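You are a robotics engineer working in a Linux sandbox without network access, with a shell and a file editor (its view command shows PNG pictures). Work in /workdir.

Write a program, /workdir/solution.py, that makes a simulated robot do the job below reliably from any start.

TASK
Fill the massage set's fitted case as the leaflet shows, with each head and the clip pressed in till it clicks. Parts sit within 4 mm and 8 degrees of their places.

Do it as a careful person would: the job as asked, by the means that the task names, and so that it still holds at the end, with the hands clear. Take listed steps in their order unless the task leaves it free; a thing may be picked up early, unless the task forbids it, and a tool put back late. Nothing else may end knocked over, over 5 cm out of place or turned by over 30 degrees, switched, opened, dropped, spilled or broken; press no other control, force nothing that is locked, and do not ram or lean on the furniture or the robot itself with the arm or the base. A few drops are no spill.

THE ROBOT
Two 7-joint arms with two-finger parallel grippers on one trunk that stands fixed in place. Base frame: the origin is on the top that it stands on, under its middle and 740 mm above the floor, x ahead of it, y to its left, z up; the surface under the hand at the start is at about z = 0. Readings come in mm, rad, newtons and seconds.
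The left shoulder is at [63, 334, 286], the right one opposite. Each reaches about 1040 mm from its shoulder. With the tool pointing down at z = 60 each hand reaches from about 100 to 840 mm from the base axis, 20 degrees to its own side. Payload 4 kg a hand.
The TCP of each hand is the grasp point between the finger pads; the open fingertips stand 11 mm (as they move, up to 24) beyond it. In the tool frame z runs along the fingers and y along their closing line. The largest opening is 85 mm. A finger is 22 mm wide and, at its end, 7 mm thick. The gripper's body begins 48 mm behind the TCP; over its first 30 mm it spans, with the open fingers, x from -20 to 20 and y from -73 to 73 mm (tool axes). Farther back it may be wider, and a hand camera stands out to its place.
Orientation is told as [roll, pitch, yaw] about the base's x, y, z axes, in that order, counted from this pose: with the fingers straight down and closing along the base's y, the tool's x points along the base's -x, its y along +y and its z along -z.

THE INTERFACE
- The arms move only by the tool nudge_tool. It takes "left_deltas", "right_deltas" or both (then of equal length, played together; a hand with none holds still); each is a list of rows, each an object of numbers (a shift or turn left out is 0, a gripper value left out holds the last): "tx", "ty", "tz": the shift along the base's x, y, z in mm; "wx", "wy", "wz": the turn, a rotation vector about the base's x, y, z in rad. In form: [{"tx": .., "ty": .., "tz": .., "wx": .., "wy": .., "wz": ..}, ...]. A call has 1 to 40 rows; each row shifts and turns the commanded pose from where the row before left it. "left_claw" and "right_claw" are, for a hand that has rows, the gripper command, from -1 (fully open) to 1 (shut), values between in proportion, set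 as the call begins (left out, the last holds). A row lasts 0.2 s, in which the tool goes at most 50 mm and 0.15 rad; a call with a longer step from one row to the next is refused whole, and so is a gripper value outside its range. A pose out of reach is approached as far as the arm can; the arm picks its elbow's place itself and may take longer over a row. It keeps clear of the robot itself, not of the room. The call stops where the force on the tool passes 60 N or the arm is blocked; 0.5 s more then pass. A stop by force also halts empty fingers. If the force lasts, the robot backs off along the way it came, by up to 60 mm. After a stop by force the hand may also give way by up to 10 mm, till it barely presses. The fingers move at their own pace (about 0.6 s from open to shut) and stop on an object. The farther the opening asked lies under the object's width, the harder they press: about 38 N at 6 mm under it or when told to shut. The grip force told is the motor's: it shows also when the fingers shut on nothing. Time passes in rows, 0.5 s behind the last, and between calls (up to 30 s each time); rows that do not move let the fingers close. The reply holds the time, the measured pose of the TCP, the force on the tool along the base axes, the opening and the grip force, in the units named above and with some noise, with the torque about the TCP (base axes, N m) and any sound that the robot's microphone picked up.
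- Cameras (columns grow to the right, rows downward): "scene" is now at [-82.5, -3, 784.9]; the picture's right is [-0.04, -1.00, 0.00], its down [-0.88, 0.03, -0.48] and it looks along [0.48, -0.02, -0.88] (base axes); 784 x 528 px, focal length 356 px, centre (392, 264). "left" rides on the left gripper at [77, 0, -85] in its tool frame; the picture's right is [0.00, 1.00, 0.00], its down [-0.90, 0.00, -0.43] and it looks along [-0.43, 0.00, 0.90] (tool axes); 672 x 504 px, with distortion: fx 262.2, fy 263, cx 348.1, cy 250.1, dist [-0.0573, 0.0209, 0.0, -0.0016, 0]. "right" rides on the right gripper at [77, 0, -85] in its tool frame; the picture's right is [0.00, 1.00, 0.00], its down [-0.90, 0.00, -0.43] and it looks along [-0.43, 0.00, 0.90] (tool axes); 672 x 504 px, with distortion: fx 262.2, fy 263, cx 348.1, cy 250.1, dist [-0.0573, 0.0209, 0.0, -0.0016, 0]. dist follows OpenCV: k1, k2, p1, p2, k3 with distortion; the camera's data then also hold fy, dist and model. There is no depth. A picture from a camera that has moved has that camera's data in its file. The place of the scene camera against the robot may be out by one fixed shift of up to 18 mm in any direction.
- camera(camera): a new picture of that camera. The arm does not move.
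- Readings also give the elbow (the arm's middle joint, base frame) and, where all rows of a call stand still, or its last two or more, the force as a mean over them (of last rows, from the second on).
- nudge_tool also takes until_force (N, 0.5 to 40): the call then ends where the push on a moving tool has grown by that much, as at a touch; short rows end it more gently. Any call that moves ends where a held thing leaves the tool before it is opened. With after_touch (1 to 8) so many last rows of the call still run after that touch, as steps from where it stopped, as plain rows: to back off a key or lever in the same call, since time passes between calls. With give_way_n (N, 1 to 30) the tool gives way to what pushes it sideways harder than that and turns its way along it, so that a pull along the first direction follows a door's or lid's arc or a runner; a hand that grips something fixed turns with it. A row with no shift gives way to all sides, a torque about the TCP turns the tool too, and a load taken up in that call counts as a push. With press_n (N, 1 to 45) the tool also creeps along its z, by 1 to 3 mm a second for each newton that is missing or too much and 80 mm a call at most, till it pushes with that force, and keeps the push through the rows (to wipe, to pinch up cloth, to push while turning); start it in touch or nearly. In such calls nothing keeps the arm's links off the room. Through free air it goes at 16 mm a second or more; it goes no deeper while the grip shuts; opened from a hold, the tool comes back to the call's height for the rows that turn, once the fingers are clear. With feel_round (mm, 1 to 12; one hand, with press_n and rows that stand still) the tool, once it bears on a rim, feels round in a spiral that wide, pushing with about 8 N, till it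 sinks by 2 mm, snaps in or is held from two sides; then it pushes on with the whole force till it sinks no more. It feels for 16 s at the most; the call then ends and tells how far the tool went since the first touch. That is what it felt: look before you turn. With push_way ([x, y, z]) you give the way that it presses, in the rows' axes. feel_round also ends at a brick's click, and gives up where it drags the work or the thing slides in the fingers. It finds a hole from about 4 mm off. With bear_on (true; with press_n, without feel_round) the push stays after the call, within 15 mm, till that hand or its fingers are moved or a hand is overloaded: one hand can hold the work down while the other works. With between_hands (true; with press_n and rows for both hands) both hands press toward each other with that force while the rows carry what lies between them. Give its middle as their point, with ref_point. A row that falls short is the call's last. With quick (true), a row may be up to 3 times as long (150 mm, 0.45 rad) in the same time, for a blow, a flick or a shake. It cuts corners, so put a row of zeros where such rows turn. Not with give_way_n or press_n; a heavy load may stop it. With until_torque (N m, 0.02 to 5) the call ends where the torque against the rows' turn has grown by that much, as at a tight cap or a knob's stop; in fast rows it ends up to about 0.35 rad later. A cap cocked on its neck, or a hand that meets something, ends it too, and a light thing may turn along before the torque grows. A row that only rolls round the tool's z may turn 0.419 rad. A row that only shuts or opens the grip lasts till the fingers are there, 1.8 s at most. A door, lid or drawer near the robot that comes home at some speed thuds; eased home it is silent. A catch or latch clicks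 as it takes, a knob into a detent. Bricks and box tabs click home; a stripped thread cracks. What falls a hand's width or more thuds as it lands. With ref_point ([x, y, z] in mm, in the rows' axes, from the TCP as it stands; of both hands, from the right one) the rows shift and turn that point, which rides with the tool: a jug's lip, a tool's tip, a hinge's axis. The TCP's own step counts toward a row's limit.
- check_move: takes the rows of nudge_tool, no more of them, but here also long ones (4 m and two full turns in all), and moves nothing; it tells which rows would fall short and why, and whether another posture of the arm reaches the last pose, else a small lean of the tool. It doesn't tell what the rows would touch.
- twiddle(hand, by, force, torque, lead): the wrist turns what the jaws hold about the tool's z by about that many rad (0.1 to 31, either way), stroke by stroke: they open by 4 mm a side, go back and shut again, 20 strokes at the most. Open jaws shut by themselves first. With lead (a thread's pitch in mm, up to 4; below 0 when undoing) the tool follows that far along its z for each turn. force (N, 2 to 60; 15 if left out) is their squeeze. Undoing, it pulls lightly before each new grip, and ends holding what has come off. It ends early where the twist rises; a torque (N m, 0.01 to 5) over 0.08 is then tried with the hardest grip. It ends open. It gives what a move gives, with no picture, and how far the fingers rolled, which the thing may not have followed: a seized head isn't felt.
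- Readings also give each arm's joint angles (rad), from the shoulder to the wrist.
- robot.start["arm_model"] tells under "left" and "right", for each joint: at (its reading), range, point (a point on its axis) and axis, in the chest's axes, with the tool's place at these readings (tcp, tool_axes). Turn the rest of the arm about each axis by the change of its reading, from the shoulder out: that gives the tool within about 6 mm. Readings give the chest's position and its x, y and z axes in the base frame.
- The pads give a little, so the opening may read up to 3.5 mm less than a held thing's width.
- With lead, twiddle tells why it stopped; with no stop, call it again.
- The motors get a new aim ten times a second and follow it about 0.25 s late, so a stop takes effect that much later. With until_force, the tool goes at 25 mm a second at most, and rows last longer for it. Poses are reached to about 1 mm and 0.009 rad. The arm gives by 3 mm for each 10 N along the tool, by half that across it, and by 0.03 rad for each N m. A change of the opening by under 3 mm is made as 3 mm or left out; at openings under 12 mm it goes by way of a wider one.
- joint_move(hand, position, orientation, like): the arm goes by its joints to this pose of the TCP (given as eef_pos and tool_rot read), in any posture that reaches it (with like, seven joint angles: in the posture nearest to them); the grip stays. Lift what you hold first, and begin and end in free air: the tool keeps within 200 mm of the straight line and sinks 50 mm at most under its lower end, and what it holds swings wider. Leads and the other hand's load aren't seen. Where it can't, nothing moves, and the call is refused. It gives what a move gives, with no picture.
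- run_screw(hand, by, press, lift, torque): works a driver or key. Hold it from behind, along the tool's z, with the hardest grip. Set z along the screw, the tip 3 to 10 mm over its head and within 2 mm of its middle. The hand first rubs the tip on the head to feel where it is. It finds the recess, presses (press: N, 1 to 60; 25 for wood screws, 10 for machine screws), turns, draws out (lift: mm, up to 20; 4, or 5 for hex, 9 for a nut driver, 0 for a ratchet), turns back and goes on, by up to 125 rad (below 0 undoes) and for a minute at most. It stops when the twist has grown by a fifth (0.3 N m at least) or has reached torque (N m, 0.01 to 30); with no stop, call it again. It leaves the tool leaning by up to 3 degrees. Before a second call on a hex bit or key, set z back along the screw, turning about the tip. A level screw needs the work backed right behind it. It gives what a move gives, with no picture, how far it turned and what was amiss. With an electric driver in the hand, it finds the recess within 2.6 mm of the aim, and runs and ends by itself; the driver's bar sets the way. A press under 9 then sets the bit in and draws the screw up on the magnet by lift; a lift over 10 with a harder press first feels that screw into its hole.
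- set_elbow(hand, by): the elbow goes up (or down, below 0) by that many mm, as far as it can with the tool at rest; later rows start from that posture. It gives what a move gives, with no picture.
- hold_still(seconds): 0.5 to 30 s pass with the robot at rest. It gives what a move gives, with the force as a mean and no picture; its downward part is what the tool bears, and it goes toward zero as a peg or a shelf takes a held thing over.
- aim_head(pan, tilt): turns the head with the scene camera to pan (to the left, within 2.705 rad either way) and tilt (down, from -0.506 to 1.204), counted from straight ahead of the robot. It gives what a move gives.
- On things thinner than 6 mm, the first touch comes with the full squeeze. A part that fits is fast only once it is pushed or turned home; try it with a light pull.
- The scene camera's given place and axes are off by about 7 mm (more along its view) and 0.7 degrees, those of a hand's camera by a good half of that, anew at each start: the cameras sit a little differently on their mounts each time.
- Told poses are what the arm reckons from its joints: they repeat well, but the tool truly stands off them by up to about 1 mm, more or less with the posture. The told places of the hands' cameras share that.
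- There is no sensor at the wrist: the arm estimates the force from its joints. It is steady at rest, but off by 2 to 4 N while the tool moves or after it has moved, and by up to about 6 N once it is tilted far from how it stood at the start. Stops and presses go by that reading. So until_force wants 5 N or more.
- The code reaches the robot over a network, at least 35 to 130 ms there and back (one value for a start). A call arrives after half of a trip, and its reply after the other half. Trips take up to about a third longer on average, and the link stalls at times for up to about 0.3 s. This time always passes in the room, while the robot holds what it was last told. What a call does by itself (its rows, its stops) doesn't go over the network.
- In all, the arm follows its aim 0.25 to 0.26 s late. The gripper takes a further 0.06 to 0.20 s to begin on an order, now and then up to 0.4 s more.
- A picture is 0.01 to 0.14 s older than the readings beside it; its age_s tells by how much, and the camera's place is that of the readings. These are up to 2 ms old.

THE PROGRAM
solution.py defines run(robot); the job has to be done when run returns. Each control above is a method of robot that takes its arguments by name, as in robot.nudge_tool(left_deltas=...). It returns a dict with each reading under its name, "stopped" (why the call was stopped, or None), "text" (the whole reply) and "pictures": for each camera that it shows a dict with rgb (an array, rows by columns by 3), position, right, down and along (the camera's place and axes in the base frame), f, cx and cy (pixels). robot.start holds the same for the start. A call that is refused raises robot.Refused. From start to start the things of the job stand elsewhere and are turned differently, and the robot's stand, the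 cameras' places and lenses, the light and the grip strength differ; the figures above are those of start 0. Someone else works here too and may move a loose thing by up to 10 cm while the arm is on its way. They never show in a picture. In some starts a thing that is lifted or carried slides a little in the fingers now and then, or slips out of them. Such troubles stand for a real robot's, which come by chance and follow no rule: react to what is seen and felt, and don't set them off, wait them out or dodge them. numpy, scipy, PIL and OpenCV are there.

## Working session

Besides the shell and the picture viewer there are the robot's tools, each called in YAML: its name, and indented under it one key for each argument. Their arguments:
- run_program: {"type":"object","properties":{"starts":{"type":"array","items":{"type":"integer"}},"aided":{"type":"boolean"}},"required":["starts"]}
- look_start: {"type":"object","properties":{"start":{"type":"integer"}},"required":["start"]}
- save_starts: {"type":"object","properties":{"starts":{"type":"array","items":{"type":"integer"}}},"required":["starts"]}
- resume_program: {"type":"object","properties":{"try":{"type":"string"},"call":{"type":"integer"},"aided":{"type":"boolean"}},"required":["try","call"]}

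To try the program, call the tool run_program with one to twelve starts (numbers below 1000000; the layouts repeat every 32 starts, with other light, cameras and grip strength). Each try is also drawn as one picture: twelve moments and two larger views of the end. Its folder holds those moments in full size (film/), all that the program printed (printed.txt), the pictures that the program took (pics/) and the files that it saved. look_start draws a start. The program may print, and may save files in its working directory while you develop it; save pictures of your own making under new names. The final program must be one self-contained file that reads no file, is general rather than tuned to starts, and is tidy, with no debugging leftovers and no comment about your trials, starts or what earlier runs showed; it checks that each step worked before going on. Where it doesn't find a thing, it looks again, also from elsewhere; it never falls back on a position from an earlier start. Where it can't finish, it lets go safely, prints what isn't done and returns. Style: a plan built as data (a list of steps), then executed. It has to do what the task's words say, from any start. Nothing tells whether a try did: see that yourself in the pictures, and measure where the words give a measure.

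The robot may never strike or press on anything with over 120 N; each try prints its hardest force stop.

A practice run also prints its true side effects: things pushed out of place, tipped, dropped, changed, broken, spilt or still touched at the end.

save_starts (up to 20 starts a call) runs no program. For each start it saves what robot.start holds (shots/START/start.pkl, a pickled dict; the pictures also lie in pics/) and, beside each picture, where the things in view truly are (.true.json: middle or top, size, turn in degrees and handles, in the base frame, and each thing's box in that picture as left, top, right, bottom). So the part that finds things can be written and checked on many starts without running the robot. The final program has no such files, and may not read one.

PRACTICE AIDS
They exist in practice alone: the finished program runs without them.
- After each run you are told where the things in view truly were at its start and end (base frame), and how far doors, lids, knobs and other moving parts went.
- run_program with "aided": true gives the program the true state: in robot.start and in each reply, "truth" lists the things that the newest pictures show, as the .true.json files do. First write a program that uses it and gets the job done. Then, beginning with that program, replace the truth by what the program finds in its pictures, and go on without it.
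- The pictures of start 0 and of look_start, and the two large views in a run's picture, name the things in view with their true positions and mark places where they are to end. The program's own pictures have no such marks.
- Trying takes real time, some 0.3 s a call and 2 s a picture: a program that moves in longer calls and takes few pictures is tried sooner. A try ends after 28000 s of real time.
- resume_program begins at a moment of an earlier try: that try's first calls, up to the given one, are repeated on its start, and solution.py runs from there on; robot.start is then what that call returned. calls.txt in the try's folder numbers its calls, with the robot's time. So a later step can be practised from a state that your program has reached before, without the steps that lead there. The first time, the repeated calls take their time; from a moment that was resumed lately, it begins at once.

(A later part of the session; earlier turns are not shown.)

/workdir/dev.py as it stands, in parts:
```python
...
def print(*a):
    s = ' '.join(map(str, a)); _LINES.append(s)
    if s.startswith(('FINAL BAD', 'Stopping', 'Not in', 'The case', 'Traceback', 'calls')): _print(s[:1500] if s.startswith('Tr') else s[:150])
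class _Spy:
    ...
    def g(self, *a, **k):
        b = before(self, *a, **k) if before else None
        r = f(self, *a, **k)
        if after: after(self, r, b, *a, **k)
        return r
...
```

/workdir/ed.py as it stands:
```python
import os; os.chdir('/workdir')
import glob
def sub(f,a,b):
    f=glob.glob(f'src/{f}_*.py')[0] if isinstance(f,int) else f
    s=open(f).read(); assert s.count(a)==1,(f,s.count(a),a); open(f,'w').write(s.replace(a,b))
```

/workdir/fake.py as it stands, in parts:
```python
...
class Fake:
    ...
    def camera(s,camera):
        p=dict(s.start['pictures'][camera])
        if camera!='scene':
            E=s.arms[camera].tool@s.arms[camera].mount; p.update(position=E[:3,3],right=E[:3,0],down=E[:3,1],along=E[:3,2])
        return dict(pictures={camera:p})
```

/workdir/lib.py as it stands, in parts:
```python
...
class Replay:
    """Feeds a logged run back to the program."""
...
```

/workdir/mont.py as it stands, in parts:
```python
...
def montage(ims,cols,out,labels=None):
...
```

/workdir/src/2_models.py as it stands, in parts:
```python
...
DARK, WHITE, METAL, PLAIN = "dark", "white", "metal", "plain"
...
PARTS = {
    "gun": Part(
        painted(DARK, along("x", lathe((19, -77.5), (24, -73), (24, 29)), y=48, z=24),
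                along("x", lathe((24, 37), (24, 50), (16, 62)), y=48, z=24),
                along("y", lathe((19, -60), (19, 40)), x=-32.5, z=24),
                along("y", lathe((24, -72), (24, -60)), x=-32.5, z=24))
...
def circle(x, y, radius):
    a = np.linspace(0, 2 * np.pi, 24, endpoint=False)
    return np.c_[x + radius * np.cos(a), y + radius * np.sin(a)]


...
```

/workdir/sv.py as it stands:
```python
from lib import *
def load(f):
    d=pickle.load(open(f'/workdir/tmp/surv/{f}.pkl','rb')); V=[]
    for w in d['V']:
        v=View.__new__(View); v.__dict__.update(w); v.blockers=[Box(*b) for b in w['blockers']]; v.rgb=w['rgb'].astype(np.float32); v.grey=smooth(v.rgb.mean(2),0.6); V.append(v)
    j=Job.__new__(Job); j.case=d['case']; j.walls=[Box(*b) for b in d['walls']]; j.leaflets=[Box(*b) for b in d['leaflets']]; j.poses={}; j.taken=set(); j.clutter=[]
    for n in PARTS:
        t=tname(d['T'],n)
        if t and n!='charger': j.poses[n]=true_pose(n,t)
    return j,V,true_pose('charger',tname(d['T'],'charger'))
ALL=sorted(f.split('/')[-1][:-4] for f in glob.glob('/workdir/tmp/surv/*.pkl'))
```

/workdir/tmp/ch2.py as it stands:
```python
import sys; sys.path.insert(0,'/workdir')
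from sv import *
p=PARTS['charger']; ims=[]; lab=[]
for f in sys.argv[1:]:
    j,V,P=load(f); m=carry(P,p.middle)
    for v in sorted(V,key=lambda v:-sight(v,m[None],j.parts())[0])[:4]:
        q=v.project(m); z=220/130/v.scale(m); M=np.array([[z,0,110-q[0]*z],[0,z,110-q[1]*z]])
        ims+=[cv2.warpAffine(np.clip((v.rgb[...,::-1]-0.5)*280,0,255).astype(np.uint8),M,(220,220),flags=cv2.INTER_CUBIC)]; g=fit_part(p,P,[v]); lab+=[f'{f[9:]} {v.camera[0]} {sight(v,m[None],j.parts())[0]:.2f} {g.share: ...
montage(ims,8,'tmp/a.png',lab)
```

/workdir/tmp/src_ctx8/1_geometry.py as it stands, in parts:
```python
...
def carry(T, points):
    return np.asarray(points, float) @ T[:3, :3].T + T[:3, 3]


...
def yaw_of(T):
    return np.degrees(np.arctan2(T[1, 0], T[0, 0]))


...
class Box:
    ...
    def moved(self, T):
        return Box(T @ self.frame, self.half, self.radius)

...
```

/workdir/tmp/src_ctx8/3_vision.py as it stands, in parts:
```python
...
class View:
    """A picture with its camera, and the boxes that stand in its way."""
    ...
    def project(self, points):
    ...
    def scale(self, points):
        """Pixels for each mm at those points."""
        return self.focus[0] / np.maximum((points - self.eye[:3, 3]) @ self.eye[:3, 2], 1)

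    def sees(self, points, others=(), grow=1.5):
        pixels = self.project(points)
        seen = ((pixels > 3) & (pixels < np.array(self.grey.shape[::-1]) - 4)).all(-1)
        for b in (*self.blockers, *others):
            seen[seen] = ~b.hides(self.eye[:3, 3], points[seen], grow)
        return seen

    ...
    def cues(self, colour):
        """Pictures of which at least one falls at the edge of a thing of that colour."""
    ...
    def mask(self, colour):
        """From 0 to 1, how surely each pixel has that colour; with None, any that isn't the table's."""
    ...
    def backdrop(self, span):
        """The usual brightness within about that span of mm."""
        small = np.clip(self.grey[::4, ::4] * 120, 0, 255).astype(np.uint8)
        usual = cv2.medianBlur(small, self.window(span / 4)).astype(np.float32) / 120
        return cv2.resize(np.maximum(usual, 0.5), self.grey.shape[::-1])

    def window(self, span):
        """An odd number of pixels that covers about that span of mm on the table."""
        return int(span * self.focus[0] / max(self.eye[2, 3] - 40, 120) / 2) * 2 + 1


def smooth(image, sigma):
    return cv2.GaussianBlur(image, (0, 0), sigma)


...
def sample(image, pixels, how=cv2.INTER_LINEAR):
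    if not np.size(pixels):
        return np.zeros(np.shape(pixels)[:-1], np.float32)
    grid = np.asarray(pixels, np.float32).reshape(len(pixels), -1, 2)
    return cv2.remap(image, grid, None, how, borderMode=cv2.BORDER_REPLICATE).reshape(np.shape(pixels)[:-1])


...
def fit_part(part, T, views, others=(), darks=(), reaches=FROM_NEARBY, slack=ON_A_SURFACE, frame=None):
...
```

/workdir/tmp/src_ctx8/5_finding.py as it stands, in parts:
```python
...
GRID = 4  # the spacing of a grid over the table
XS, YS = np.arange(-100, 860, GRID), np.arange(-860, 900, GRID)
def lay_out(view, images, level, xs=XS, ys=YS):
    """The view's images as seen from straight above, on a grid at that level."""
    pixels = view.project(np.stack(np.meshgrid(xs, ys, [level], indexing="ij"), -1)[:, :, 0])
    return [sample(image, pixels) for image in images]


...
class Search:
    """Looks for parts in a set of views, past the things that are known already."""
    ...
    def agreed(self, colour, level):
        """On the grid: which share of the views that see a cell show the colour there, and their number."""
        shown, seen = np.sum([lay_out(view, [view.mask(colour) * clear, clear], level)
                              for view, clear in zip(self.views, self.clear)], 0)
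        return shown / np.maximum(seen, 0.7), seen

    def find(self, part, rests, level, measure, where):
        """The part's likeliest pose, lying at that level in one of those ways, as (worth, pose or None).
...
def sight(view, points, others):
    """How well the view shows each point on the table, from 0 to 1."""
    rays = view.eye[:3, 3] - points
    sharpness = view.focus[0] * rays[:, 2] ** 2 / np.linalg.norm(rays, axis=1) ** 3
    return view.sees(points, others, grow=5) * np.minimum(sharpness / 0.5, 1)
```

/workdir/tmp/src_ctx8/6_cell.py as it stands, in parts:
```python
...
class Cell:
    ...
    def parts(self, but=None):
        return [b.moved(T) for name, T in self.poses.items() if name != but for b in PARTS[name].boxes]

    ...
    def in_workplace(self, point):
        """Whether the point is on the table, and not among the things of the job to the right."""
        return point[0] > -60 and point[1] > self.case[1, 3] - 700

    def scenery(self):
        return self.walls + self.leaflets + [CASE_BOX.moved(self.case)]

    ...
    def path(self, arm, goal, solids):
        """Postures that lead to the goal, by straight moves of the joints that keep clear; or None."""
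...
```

View /workdir/tmp/a.png

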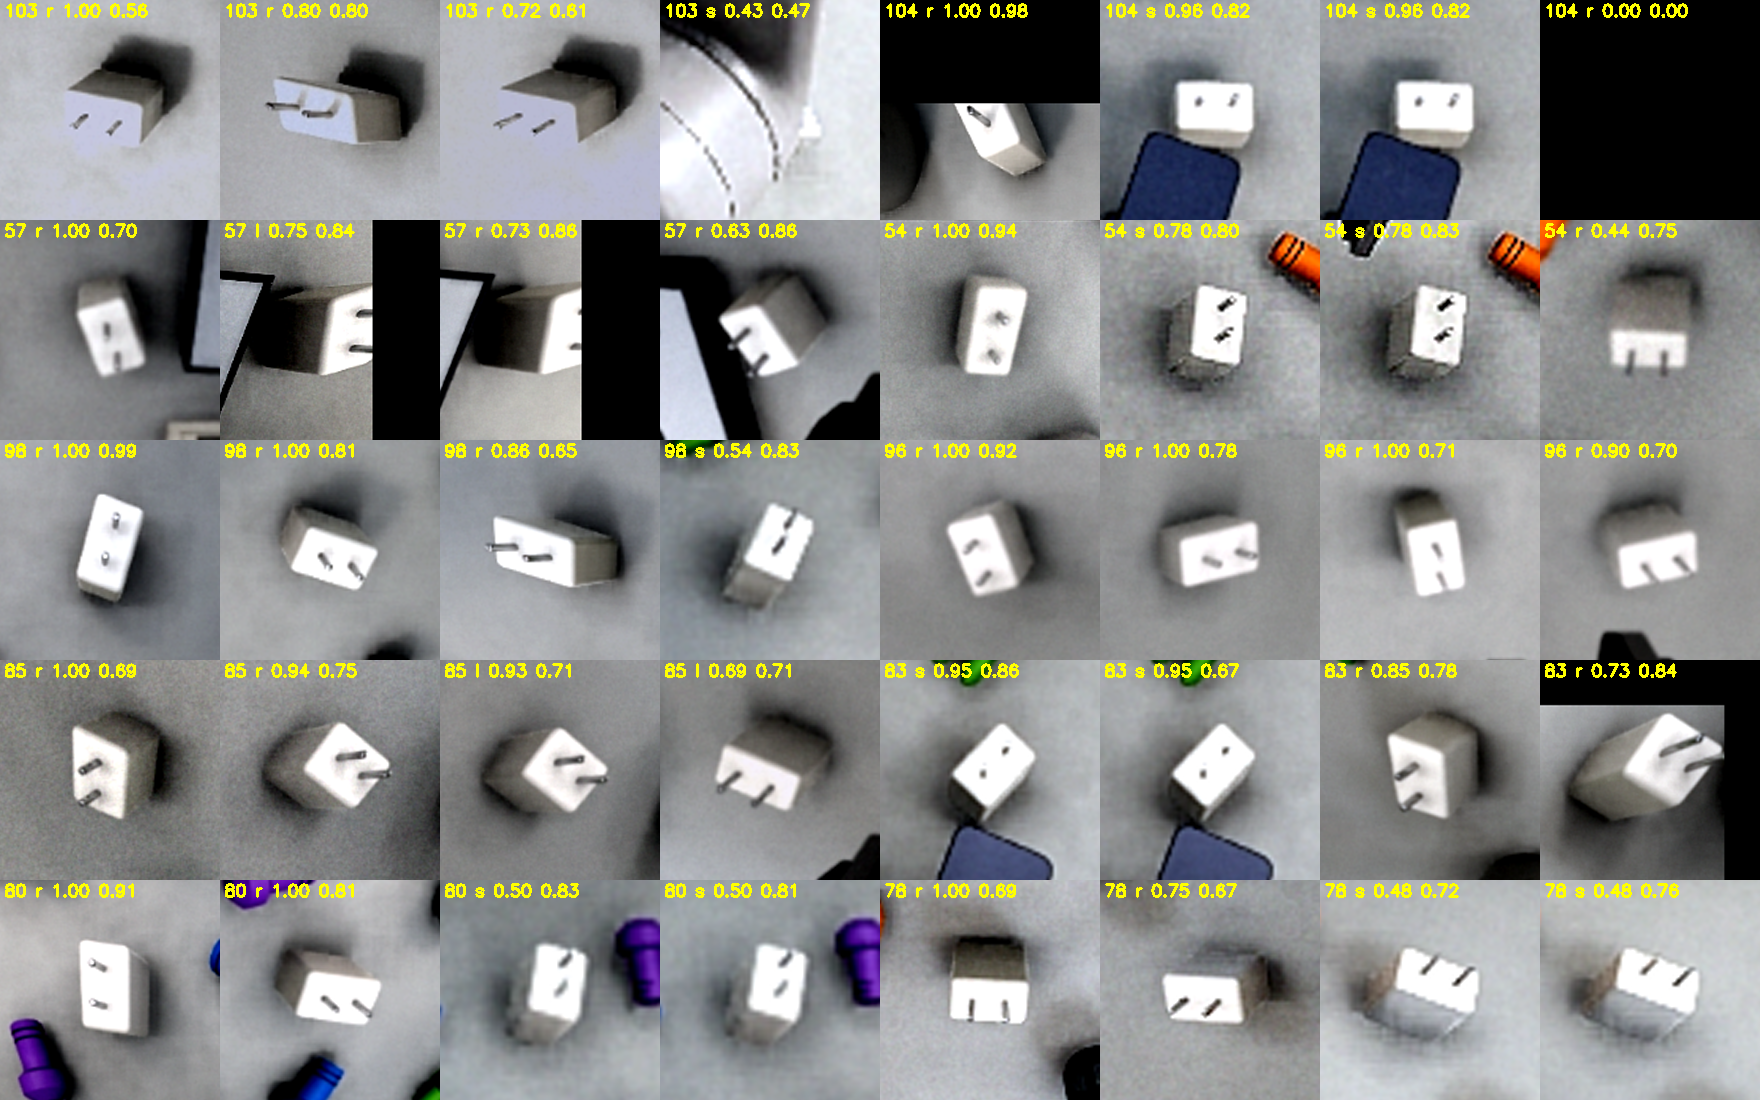

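```bash
cd /workdir; cat > tmp/ch3.py <<'E'
import sys; sys.path.insert(0,'/workdir')
from sv import *
p=PARTS['charger']
for f in ALL:
    j,V,P=load(f); m=carry(P,p.middle); R=Replay(f); out=[]
    for v in sorted(V,key=lambda v:-sight(v,m[None],j.parts())[0])[:3]:
        if sight(v,m[None],j.parts())[0]<0.3: continue
        raw=cv2.imread(R.files[v.n] if v.n else f'{R.f}/pics/000_{v.camera}.png')[...,::-1].astype(np.float32)
        top=v.project(carry(P,np.array([(x,y,45) for x in(-17,0,17) for y in(-9,9)],float)))
        a=np.linspace(0,6.28,24); ring=v.project(m*(1,1,0)+np.c_[75*np.cos(a),75*np.sin(a),0*a])
        t=np.median([sample(raw[...,k].copy(),top) for k in range(3)],1); r=np.percentile([sample(raw[...,k].copy(),ring) for k in range(3)],70,1)
        out.append(f'{v.camera[0]} {t.round().astype(int)} {r.round().astype(int)}')
    print(f,' | '.join(out),flush=True)
E
timeout 500 python tmp/ch3.py
```

```text
026_start68 r [239 240 242] [167 171 173] | r [243 244 246] [187 191 193] | l [254 254 255] [191 198 202]
026_start69 r [252 255 255] [170 178 183] | r [249 255 254] [178 189 193] | l [206 208 207] [146 151 152]
026_start71 r [255 255 254] [216 217 214] | r [254 254 253] [206 207 203] | r [254 254 254] [210 211 208]
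026_start73 r [217 212 204] [150 149 144] | r [242 238 229] [168 166 160] | l [227 220 210] [164 159 155]
026_start74 r [200 190 176] [160 154 142] | r [241 233 221] [180 176 162] | r [230 219 197] [165 159 145]
027_start76 r [216 221 220] [152 159 158] | r [232 238 239] [161 167 167] | l [202 199 197] [140 139 140]
027_start77 r [255 254 250] [200 198 187] | r [254 254 254] [207 205 192] | r [255 255 254] [201 199 188]
027_start78 r [245 235 220] [176 168 159] | r [218 206 192] [158 151 141] | s [231 225 219] [161 159 154]
027_start79 r [209 210 208] [170 167 164] | r [205 208 204] [163 165 163] | s [193 203 202] [146 153 153]
027_start80 r [217 223 221] [152 159 157] | r [226 232 230] [162 169 168] | s [251 252 253] [174 178 185]
027_start81 r [239 234 218] [175 173 159] | r [250 246 231] [183 178 164] | s [235 223 205] [170 161 147]
028_start77 r [255 255 250] [200 198 186] | r [254 254 254] [207 205 193] | r [255 255 254] [201 199 188]
028_start82 r [242 230 217] [167 158 147] | r [234 221 206] [170 160 149] | r [225 211 197] [158 149 139]
028_start83 s [239 225 208] [170 161 146] | s [241 228 211] [171 162 147] | r [236 219 201] [176 164 151]
028_start84 r [253 241 226] [187 169 159] | r [255 247 233] [196 185 173] | r [253 241 228] [181 173 163]
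028_start85 r [203 196 192] [143 141 138] | r [219 212 209] [150 148 146] | l [222 221 214] [157 158 153]
031_start100 r [223 223 214] [159 159 152] | r [227 226 217] [166 166 160] | l [174 173 165] [124 122 117]
031_start55 r [206 212 220] [146 152 158] | r [220 225 233] [166 171 178] | s [209 218 231] [154 162 171]
031_start96 r [213 213 207] [154 157 151] | r [221 220 216] [157 160 154] | r [232 233 228] [170 172 167]
031_start97 r [255 255 255] [227 237 242] | r [255 255 255] [229 237 244] | r [254 255 255] [225 234 238]
031_start98 r [218 214 208] [157 154 149] | r [239 234 227] [169 166 160] | r [228 222 216] [165 162 156]
031_start99 r [189 186 176] [175 171 161] | s [193 190 183] [155 154 147] | s [189 188 180] [152 153 143]
032_start101 r [209 201 191] [132 129 122] | r [223 211 201] [166 161 154] | l [219 221 213] [153 155 150]
032_start102 r [197 189 183] [147 142 138] | r [234 226 224] [173 167 163] | r [235 228 225] [171 165 160]
032_start54 r [199 196 193] [147 145 146] | s [210 204 198] [158 156 151] | s [208 205 196] [154 154 150]
032_start56 r [157 155 145] [172 170 158] | s [171 171 164] [163 162 152] | s [160 160 153] [162 161 151]
032_start57 r [222 214 209] [161 156 153] | l [190 188 185] [141 141 139] | r [229 222 218] [162 160 161]
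032_start58 r [230 222 215] [164 160 154] | r [222 214 205] [155 151 144] | l [212 207 199] [154 151 145]
033_start103 r [254 254 254] [252 253 239] | r [226 232 233] [215 215 203] | r [254 254 255] [255 254 252]
033_start104 r [244 243 233] [180 182 174] | s [230 226 215] [169 169 160] | s [230 227 216] [164 164 156]
```

```bash
cd /workdir; timeout 300 python tmp/ch2.py 032_start56 031_start99 031_start97 026_start74 027_start79 026_start71
```

```text
(no output)
```

View /workdir/tmp/a.png

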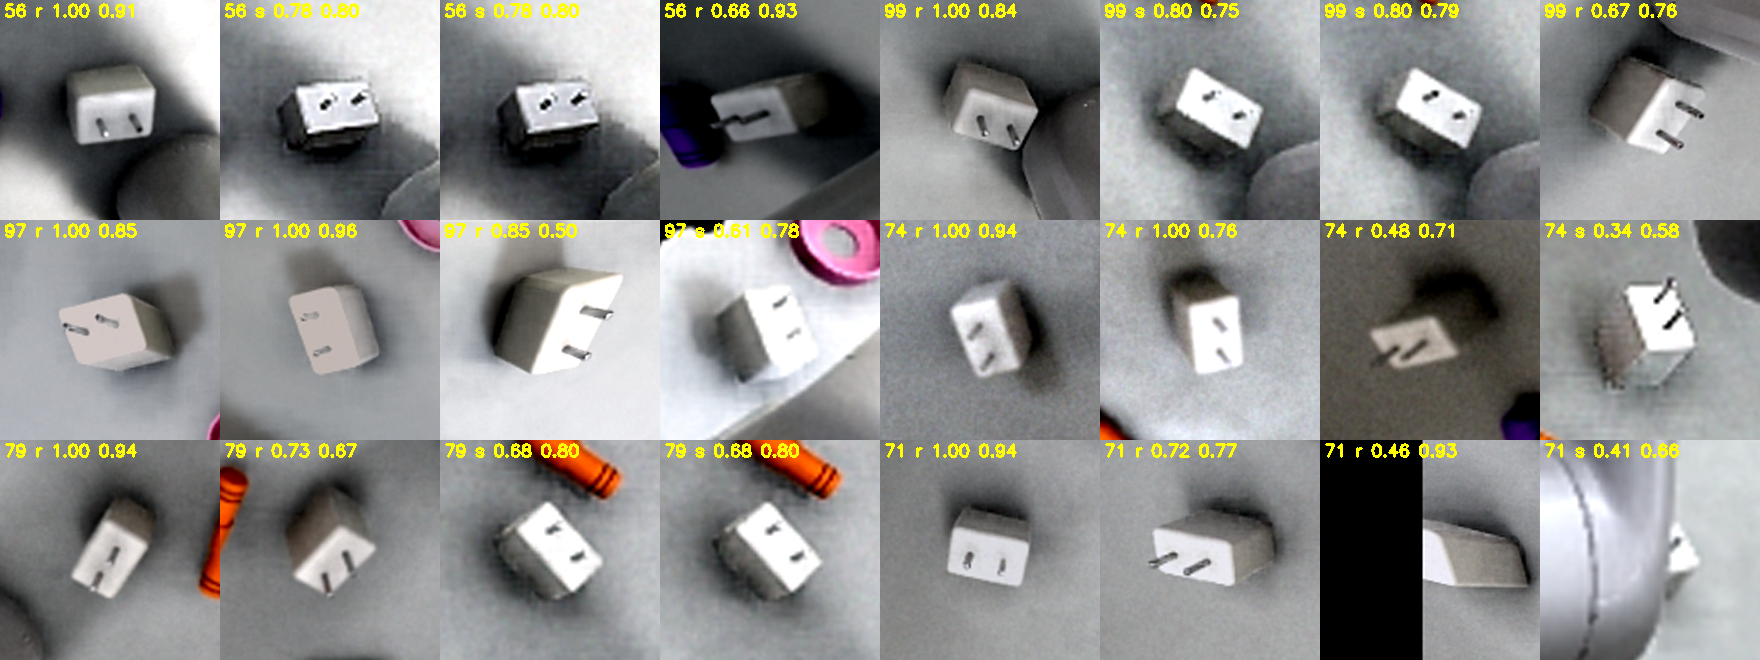

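```bash
cd /workdir; cat >> sv.py <<'E'
def overexpose(V,P,q=60):
    m=carry(P,PARTS['charger'].middle); a=np.linspace(0,6.28,24)
    for v in V:
        ring=m*(1,1,0)+np.c_[55*np.cos(a),55*np.sin(a),0*a]; ok=v.sees(ring)
        top=np.percentile(sample(v.grey,v.project(ring[ok])),q) if ok.sum()>5 else 1.05
        v.rgb=np.minimum(v.rgb,np.float32(max(top,0.8))); v.grey=smooth(v.rgb.mean(2),0.6)
def trial(f,over):
    j,V,P=load(f); p=PARTS['charger']; m=carry(P,p.middle)
    if over: overexpose(V,P)
    S=Search(V,j.scenery()+[b.moved(T) for n,T in j.poses.items() if n in('gun','battery') for b in PARTS[n].boxes]); me=partial(fit_part,others=S.others)
    t0=time.time(); w,T=S.find(p,p.rests[:1],0,me,j.in_workplace); dt=time.time()-t0
    hit=T is not None and np.linalg.norm(carry(T,p.middle)-m)<6 and abs(np.sin(np.radians(yaw_of(T)-yaw_of(P))))<0.15
    w2,T2=S.find(p,p.rests[:1],0,me,lambda s:j.in_workplace(s) and np.hypot(*(s-m)[:2])>60)
    View.mask.cache_clear(); View.cues.cache_clear()
    return hit,w,w2,None if T2 is None else carry(T2,p.middle)[:2].round(),dt
def trials(fs):
    for f in fs:
        print(f,'  '.join(f'{"ok " if h else "BAD"} {w:.2f} false {w2:.2f} {str(x):14s}' for h,w,w2,x,dt in (trial(f,o) for o in (0,1))),flush=True)
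E
cat > tmp/ch4.py <<'E'
import sys; sys.path.insert(0,'/workdir')
from sv import *
trials(ALL[int(sys.argv[1])::2])
E
cat > two.sh <<'E'
#!/bin/bash
OMP_NUM_THREADS=1 timeout 540 python "$1" 0 "${@:2}" > tmp/o0.txt 2>&1 &
OMP_NUM_THREADS=1 timeout 540 python "$1" 1 "${@:2}" > tmp/o1.txt 2>&1
wait; cat tmp/o0.txt tmp/o1.txt | sort
E
chmod +x two.sh; time ./two.sh tmp/ch4.py
```

```text
026_start68 ok  0.43 false 0.13 [705.  31.]     BAD 0.13 false 0.13 [705.  31.]   
026_start69 ok  0.51 false 0.00 None            BAD 0.00 false 0.00 None          
026_start71 ok  0.30 false 0.00 None            BAD 0.00 false 0.00 None          
026_start73 ok  0.52 false 0.00 None            BAD 0.00 false 0.00 None          
026_start74 ok  0.46 false 0.00 None            BAD 0.00 false 0.00 None          
027_start76 ok  0.54 false 0.00 None            BAD 0.00 false 0.00 None          
027_start77 ok  0.41 false 0.11 [-41.  57.]     BAD 0.11 false 0.11 [-41.  57.]   
027_start78 ok  0.39 false 0.00 None            BAD 0.00 false 0.00 None          
027_start79 ok  0.45 false 0.00 None            BAD 0.00 false 0.00 None          
027_start80 ok  0.46 false 0.00 None            BAD 0.00 false 0.00 None          
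027_start81 ok  0.50 false 0.00 None            BAD 0.00 false 0.00 None          
028_start77 ok  0.42 false 0.00 None            BAD 0.00 false 0.00 None          
028_start82 ok  0.53 false 0.11 [507. 288.]     BAD 0.15 false 0.15 [499. 281.]   
028_start83 ok  0.52 false 0.00 None            BAD 0.00 false 0.00 None          
028_start84 ok  0.52 false 0.00 None            BAD 0.00 false 0.00 None          
028_start85 ok  0.47 false 0.00 None            BAD 0.00 false 0.00 None          
031_start100 ok  0.46 false 0.00 None            BAD 0.17 false 0.17 [555. 129.]   
031_start55 ok  0.46 false 0.00 None            BAD 0.00 false 0.00 None          
031_start96 ok  0.48 false 0.00 None            BAD 0.00 false 0.00 None          
031_start97 ok  0.41 false 0.00 None            BAD 0.00 false 0.00 None          
031_start98 ok  0.46 false 0.00 None            BAD 0.00 false 0.00 None          
031_start99 ok  0.42 false 0.00 None            BAD 0.00 false 0.00 None          
032_start101 ok  0.59 false 0.12 [ 39. 305.]     BAD 0.12 false 0.12 [ 39. 306.]   
032_start102 ok  0.44 false 0.00 None            BAD 0.00 false 0.00 None          
032_start54 ok  0.52 false 0.00 None            BAD 0.00 false 0.00 None          
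032_start56 ok  0.45 false 0.00 None            BAD 0.11 false 0.11 [ 710. -277.] 
032_start57 ok  0.50 false 0.11 [556. -10.]     BAD 0.00 false 0.00 None          
032_start58 ok  0.51 false 0.14 [-41.  59.]     BAD 0.14 false 0.14 [-41.  59.]   
033_start103 BAD 0.00 false 0.00 None            BAD 0.14 false 0.14 [ 506. -838.] 
033_start104 ok  0.40 false 0.00 None            BAD 0.00 false 0.00 None          
real	4m9.107s
user	8m0.784s
sys	0m1.863s
```

```bash
cd /workdir; cat > tmp/ch5.py <<'E'
import sys; sys.path.insert(0,'/workdir')
from sv import *
p=PARTS['charger']; ims=[]; lab=[]
def local(v):
    hue,strength,value=cv2.split(cv2.cvtColor(smooth(v.rgb,0.7),cv2.COLOR_RGB2HSV))
    light=np.log(v.grey+0.05); k=v.window(40)
    lo=cv2.erode(light,np.ones((k,k))); hi=cv2.dilate(light,np.ones((k,k)))
    return np.clip(0.5+(light-smooth(light,k/3))/0.2,0,1)
for f in sys.argv[1:]:
    j,V,P=load(f); m=carry(P,p.middle)
    for v in sorted(V,key=lambda v:-sight(v,m[None],j.parts())[0])[:3]:
        q=v.project(m); z=150/150/v.scale(m); M=np.array([[z,0,75-q[0]*z],[0,z,75-q[1]*z]])
        rgb=smooth(v.rgb,1.0); warm=(rgb[...,0]-rgb[...,2])/rgb.mean(2)
        for im in (np.clip((v.rgb[...,::-1]-0.4)*260,0,255),np.clip(128+warm*1000,0,255),local(v)*255):
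            ims.append(cv2.warpAffine(im.astype(np.uint8),M,(150,150))); lab.append('')
        lab[-3]=f'{f[9:]} {v.camera[0]}'
montage(ims,12,'tmp/a.png',lab)
E
timeout 300 python tmp/ch5.py 033_start103 032_start56 031_start99 031_start97 026_start74 027_start78 032_start54 028_start85
```

```text
(no output)
```

View /workdir/tmp/a.png

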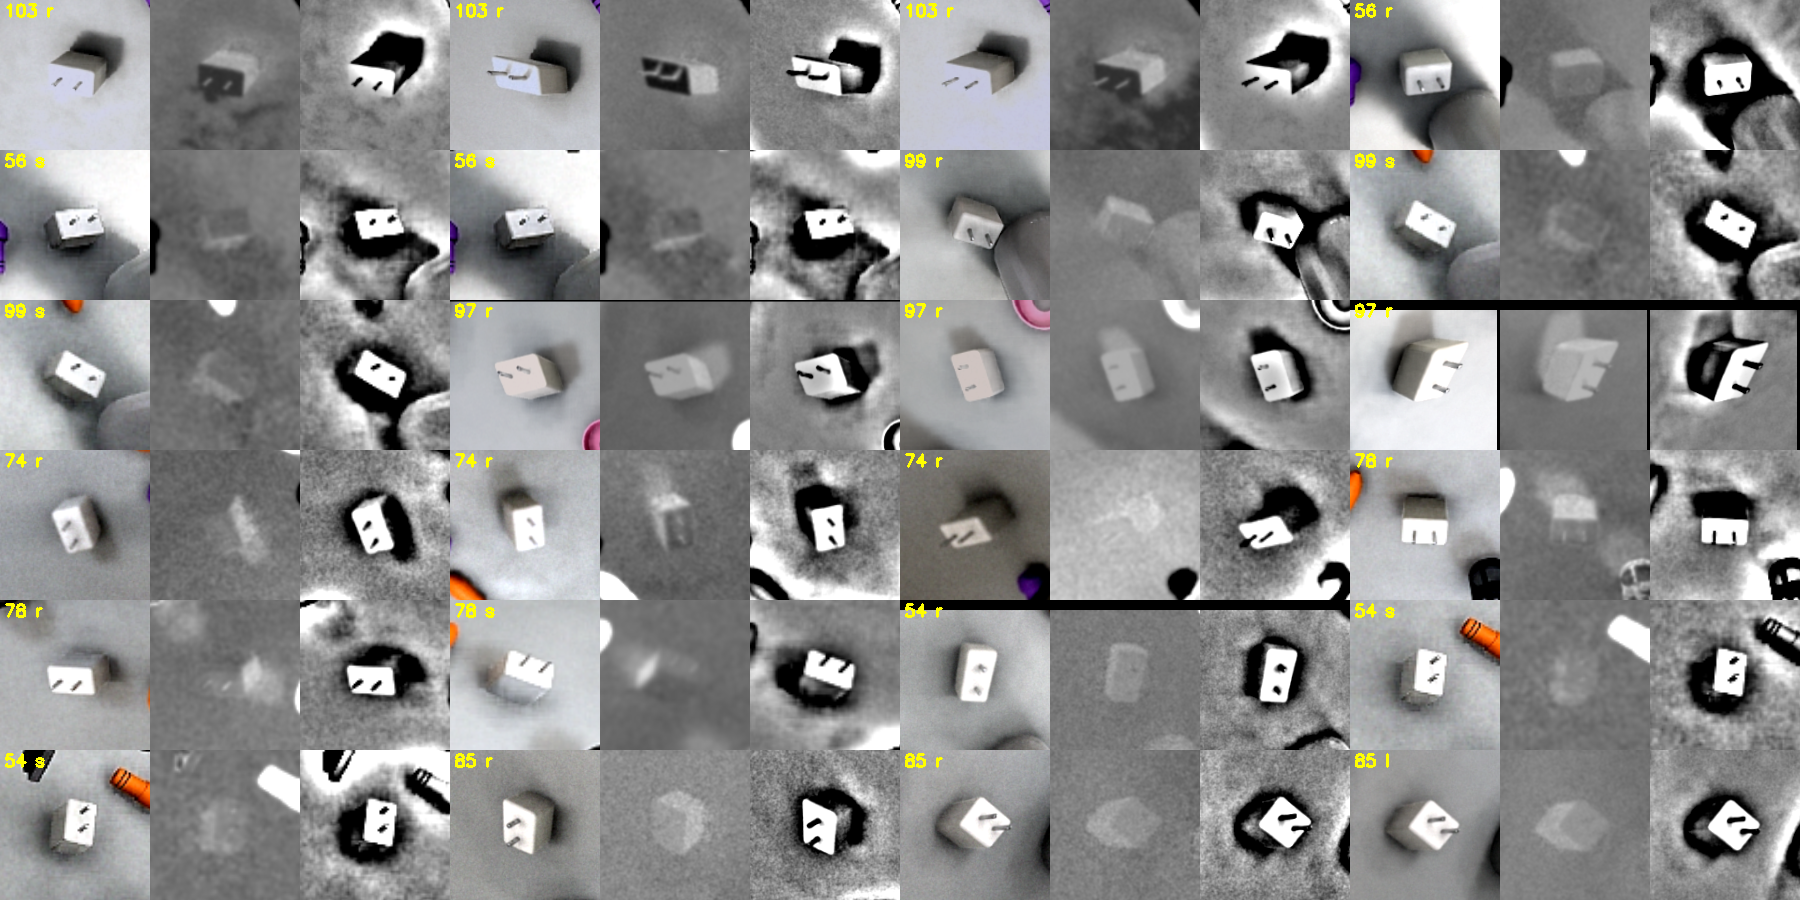

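```bash
cd /workdir; cp -r src tmp/src_ctx9; cat > tmp/e1.py <<'E'
from ed import sub
sub(3,'''        if colour == WHITE:
            mask = np.clip((self.grey / self.backdrop(120) - 1.04) / 0.09, 0, 1) * (strength < 0.2)
''','''        if colour == WHITE:  # where the table is as bright, it still stands out from its own shaded sides
            pale = np.float32((strength < 0.2) & (self.mask(DARK) < 0.9))
            around = (cv2.blur(self.grey * pale, (self.window(45),) * 2) + 1e-3) / (
                cv2.blur(pale, (self.window(45),) * 2) + 1e-3)
            mask = np.clip((self.grey / around - 1.02) / 0.08, 0, 1) * pale
''')
sub(5,'''    ring = (cv2.dilate(paint, np.ones((5, 5))) > 0) & (paint == 0)
    rim = cv2.erode(paint, np.ones((5, 5))) == 0
''','''    if WHITE in part.colours:
        paint[paint == 1] = 0
    ring = (cv2.dilate(paint, np.ones((5, 5))) > 0) & (paint == 0)
    rim = cv2.erode(paint, np.ones((5, 5))) == 0
''')
E
PYTHONPATH=. python tmp/e1.py; time ./two.sh tmp/ch4.py
```

```text
026_start68 ok  0.37 false 0.00 None            ok  0.15 false 0.00 None          
026_start69 ok  0.45 false 0.00 None            ok  0.28 false 0.00 None          
026_start71 ok  0.26 false 0.00 None            BAD 0.00 false 0.00 None          
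026_start73 ok  0.44 false 0.00 None            ok  0.13 false 0.00 None          
026_start74 ok  0.39 false 0.00 None            ok  0.13 false 0.00 None          
027_start76 ok  0.48 false 0.00 None            ok  0.19 false 0.00 None          
027_start77 ok  0.37 false 0.00 None            BAD 0.00 false 0.00 None          
027_start78 ok  0.34 false 0.00 None            ok  0.13 false 0.00 None          
027_start79 ok  0.40 false 0.00 None            ok  0.19 false 0.00 None          
027_start80 ok  0.44 false 0.00 None            ok  0.19 false 0.00 None          
027_start81 ok  0.42 false 0.00 None            ok  0.29 false 0.00 None          
028_start77 ok  0.37 false 0.00 None            BAD 0.00 false 0.00 None          
028_start82 ok  0.48 false 0.00 None            ok  0.20 false 0.00 None          
028_start83 ok  0.44 false 0.00 None            ok  0.23 false 0.00 None          
028_start84 ok  0.45 false 0.00 None            ok  0.29 false 0.00 None          
028_start85 ok  0.41 false 0.00 None            ok  0.15 false 0.00 None          
031_start100 ok  0.41 false 0.00 None            ok  0.25 false 0.00 None          
031_start55 ok  0.42 false 0.00 None            ok  0.23 false 0.00 None          
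031_start96 ok  0.42 false 0.00 None            ok  0.15 false 0.00 None          
031_start97 ok  0.39 false 0.00 None            ok  0.13 false 0.00 None          
031_start98 ok  0.42 false 0.00 None            ok  0.15 false 0.00 None          
031_start99 ok  0.40 false 0.00 None            ok  0.23 false 0.00 None          
032_start101 ok  0.52 false 0.00 None            ok  0.37 false 0.00 None          
032_start102 ok  0.36 false 0.00 None            ok  0.21 false 0.00 None          
032_start54 ok  0.44 false 0.00 None            ok  0.16 false 0.00 None          
032_start56 ok  0.42 false 0.00 None            ok  0.30 false 0.00 None          
032_start57 ok  0.43 false 0.00 None            ok  0.20 false 0.00 None          
032_start58 ok  0.43 false 0.00 None            ok  0.16 false 0.00 None          
033_start103 BAD 0.00 false 0.00 None            BAD 0.00 false 0.00 None          
033_start104 ok  0.38 false 0.00 None            ok  0.21 false 0.00 None          
real	4m10.908s
user	8m12.178s
sys	0m1.838s
```

```bash
cd /workdir; cat >> sv.py <<'E'
def detail(f,over):
    j,V,P=load(f); p=PARTS['charger']; m=carry(P,p.middle)
    if over: overexpose(V,P)
    S=Search(V,j.scenery()+[b.moved(T) for n,T in j.poses.items() if n in('gun','battery') for b in PARTS[n].boxes]); spots=[]; G=[]; F=[]
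    old=S.match
    def match(part,rests,spot,level):
        r=old(part,rests,spot,level); spots.append(spot); G.extend(r); return r
    S.match=match
    def me(*a,**k):
        r=fit_part(*a,others=S.others,**k); F.append(r); return r
    w,T=S.find(p,p.rests[:1],0,me,j.in_workplace); d=lambda T:np.linalg.norm(carry(T,p.middle)-m)
    rank=[(k,round(np.hypot(*(s-m)[:2]))) for k,s in enumerate(spots) if np.hypot(*(s-m)[:2])<35]
    own=old(p,p.rests[:1],m,0)[0]
    View.mask.cache_clear(); View.cues.cache_clear()
    return (f'{f[9:]:3s} {"ok " if T is not None and d(T)<5 else "BAD"} {w:.2f} rank {str(rank[:1]):9s} own {own[0]:.2f} {d(own[1]):.0f}mm {(yaw_of(own[1])-yaw_of(P)+90)%180-90:3.0f} falsescore {max([g[0] for g in G if d(g[1])>30]+[0]):.2f} '
      f'fit {max([(round(r.share,2),int(r.count)) for r in F if d(r.pose)<5]+[(0,0)])} false {max([(round(r.share,2),int(r.count)) for r in F if d(r.pose)>30 and r.count>20]+[(0,0)])}').replace('np.float64','')
E
cat > tmp/ch6.py <<'E'
import sys; sys.path.insert(0,'/workdir')
from sv import *
jobs=[('033_start103',0)]+[(f,1) for f in ALL if f[9:] in '103 71 77 68 73 74 78 97 96 85'.split()] if len(sys.argv)<3 else [(f,o) for o in map(int,sys.argv[2]) for f in ALL]
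for f,o in jobs[int(sys.argv[1])::2]: print(o,detail(f,o),flush=True)
E
time ./two.sh tmp/ch6.py
```

```text
0 103 BAD 0.00 rank []        own 0.48 0mm   0 falsescore 0.34 fit (0, 0) false ((0.34), 78)
1 103 BAD 0.00 rank []        own 0.37 2mm   0 falsescore 0.32 fit (0, 0) false ((0.34), 78)
1 68  ok  0.15 rank [(4, 4)]  own 0.39 0mm  -3 falsescore 0.29 fit ((0.59), 148) false ((0.25), 89)
1 71  BAD 0.00 rank []        own 0.29 0mm   0 falsescore 0.26 fit (0, 0) false ((0.3), 46)
1 73  ok  0.13 rank [(4, 10)] own 0.27 2mm   5 falsescore 0.29 fit ((0.62), 225) false ((0.48), 116)
1 74  ok  0.13 rank [(5, 7)]  own 0.37 0mm  -2 falsescore 0.51 fit ((0.56), 170) false ((0.28), 41)
1 77  BAD 0.00 rank []        own 0.39 0mm   6 falsescore 0.34 fit (0, 0) false ((0.55), 62)
1 77  BAD 0.00 rank []        own 0.39 0mm   6 falsescore 0.35 fit (0, 0) false ((0.55), 58)
1 78  ok  0.13 rank [(2, 14)] own 0.37 0mm  -2 falsescore 0.44 fit ((0.55), 120) false ((0.33), 34)
1 85  ok  0.15 rank [(5, 7)]  own 0.34 0mm   5 falsescore 0.40 fit ((0.6), 239) false ((0.35), 42)
1 96  ok  0.15 rank [(8, 7)]  own 0.35 0mm  -3 falsescore 0.40 fit ((0.6), 168) false ((0.28), 74)
1 97  ok  0.13 rank [(7, 14)] own 0.28 5mm   2 falsescore 0.27 fit ((0.61), 218) false ((0.45), 112)
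real	0m38.537s
user	1m13.680s
sys	0m1.950s
```

```bash
cd /workdir; cat > tmp/ch7.py <<'E'
import sys; sys.path.insert(0,'/workdir')
from sv import *
ims=[]
for f,o in (('033_start103',0),('027_start77',1)):
    j,V,P=load(f); p=PARTS['charger']; m=carry(P,p.middle)
    if o: overexpose(V,P)
    S=Search(V,j.scenery()+[b.moved(T) for n,T in j.poses.items() if n in('gun','battery') for b in PARTS[n].boxes])
    sh,seen=S.agreed(WHITE,45)
    def pins(v):
        k=max(v.window(9),3); g=v.grey; closed=cv2.morphologyEx(g,cv2.MORPH_CLOSE,np.ones((k+2,k+2)))
        return np.float32(np.clip((1-g/closed-0.07)/0.1,0,1))
    a,b=np.sum([lay_out(v,[pins(v)*c,c],52) for v,c in zip(V,S.clear)],0); pin=a/np.maximum(b,0.7)
    for im in (sh,pin):
        im=cv2.cvtColor(cv2.resize(np.uint8(np.clip(im,0,1)*255),None,fx=2,fy=2),cv2.COLOR_GRAY2BGR); cv2.circle(im,(int((m[1]-YS[0])/2),int((m[0]-XS[0])/2)),25,(0,0,255)); ims.append(im[::-1,::-1])
montage(ims,2,'tmp/a.png')
E
timeout 300 python tmp/ch7.py
```

```text
(no output)
```

View /workdir/tmp/a.png

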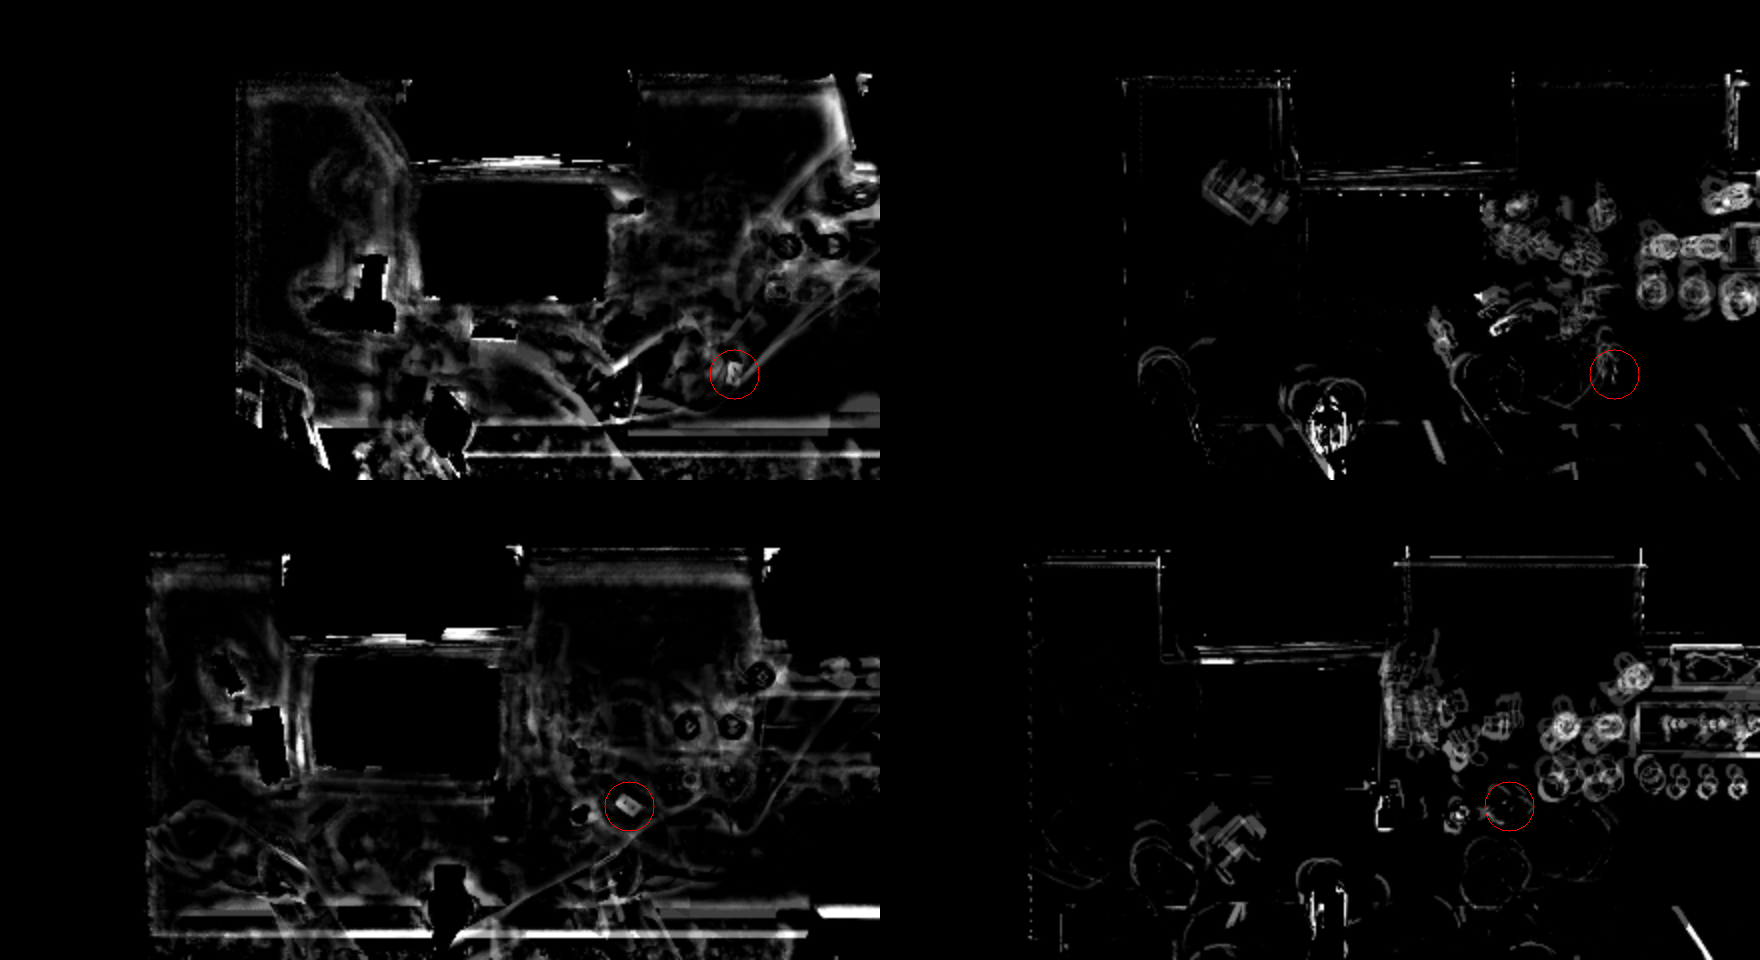

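```bash
cd /workdir; cat > tmp/ch8.py <<'E'
import sys; sys.path.insert(0,'/workdir')
from sv import *
out={}
for f in ALL[int(sys.argv[1])::2]:
  for o in (0,1):
    j,V,P=load(f); p=PARTS['charger']; m=carry(P,p.middle)
    if o: overexpose(V,P)
    S=Search(V,j.scenery()+[b.moved(T) for n,T in j.poses.items() if n in('gun','battery') for b in PARTS[n].boxes])
    out[f,o]=(*S.agreed(WHITE,44),m,j.case[1,3]); View.mask.cache_clear()
pickle.dump(out,open(f'tmp/maps{sys.argv[1]}.pkl','wb'))
E
./two.sh tmp/ch8.py; cat > tmp/ch9.py <<'E'
import sys; sys.path.insert(0,'/workdir')
from sv import *
M={**pickle.load(open('tmp/maps0.pkl','rb')),**pickle.load(open('tmp/maps1.pkl','rb'))}; size=PARTS['charger'].size
def dog(s): return smooth(s,size/4/GRID)-0.7*smooth(s,size*.8/GRID)
def ring(s,r=0.9):
    s=smooth(s,size/4/GRID); k=size*r/GRID
    sh=lambda a:np.roll(s,(round(k*np.cos(a)),round(k*np.sin(a))),(0,1))
    return s-np.max([sh(a)+sh(a+np.pi) for a in np.arange(0,3.1,np.pi/8)],0)/2*0.7
R={'dog':lambda s,n:dog(s),'shrunk1':lambda s,n:dog(s*np.maximum(n,.7)/(n+1)),'shrunk2':lambda s,n:dog(s*np.maximum(n,.7)/(n+2)),'ring':lambda s,n:ring(s),'ring+1':lambda s,n:ring(s*np.maximum(n,.7)/(n+1)),'ring+2':lambda s,n:ring(s*np.maximum(n,.7)/(n+2))}
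for name,fn in R.items():
  for x0 in (-60,20):
    ranks=[];vals=[]
    for (f,o),(s,n,m,cy) in sorted(M.items(),key=lambda e:e[0][::-1]):
        share=fn(s,n); peaks=np.argwhere((share>0.03)&(share==cv2.dilate(share,np.ones((11,11))))); spots=[]; r=99; val=0
        for i,j in sorted(peaks,key=lambda c:-share[tuple(c)]):
            spot=np.array([XS[i],YS[j]])
            if spot[0]>x0 and spot[1]>cy-700 and all(np.linalg.norm(spot-q)>25 for q in spots):
                if np.hypot(*(spot-m[:2]))<22: r=len(spots); val=share[i,j]; break
                spots.append(spot)
        ranks.append(r); vals.append(val)
    print(f'{name:8s}',x0,'natural',sorted(ranks[:30])[-4:],'over',sorted(ranks[30:])[-10:],'least',np.sort(vals)[:3])
E
python tmp/ch9.py
```

```text
dog      -60 natural [1, 2, 6, 18] over [5, 6, 6, 7, 8, 8, 15, 15, 20, 41] least [0.18 0.27 0.28]
dog      20 natural [0, 1, 1, 12] over [3, 3, 4, 5, 5, 5, 5, 6, 14, 23] least [0.18 0.27 0.28]
shrunk1  -60 natural [0, 0, 3, 15] over [3, 3, 3, 4, 6, 7, 13, 13, 17, 42] least [0.15 0.23 0.23]
shrunk1  20 natural [0, 0, 0, 12] over [2, 2, 2, 2, 3, 3, 4, 5, 13, 22] least [0.15 0.23 0.23]
shrunk2  -60 natural [0, 1, 2, 14] over [2, 2, 3, 4, 5, 6, 10, 11, 16, 44] least [0.12 0.2  0.2 ]
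shrunk2  20 natural [0, 0, 1, 11] over [1, 1, 2, 2, 2, 2, 3, 4, 14, 24] least [0.12 0.2  0.2 ]
ring     -60 natural [0, 0, 1, 18] over [3, 4, 5, 5, 5, 5, 6, 6, 18, 35] least [0.17 0.25 0.26]
ring     20 natural [0, 0, 0, 13] over [2, 3, 3, 3, 4, 4, 4, 5, 13, 22] least [0.17 0.25 0.26]
ring+1   -60 natural [0, 0, 1, 16] over [1, 1, 1, 2, 2, 2, 2, 3, 14, 34] least [0.13 0.21 0.22]
ring+1   20 natural [0, 0, 0, 14] over [0, 0, 0, 1, 1, 1, 2, 2, 12, 23] least [0.13 0.21 0.22]
ring+2   -60 natural [0, 0, 1, 18] over [1, 1, 1, 1, 1, 1, 1, 2, 15, 37] least [0.11 0.18 0.19]
ring+2   20 natural [0, 0, 0, 16] over [0, 0, 1, 1, 1, 1, 1, 2, 13, 26] least [0.11 0.18 0.19]
```

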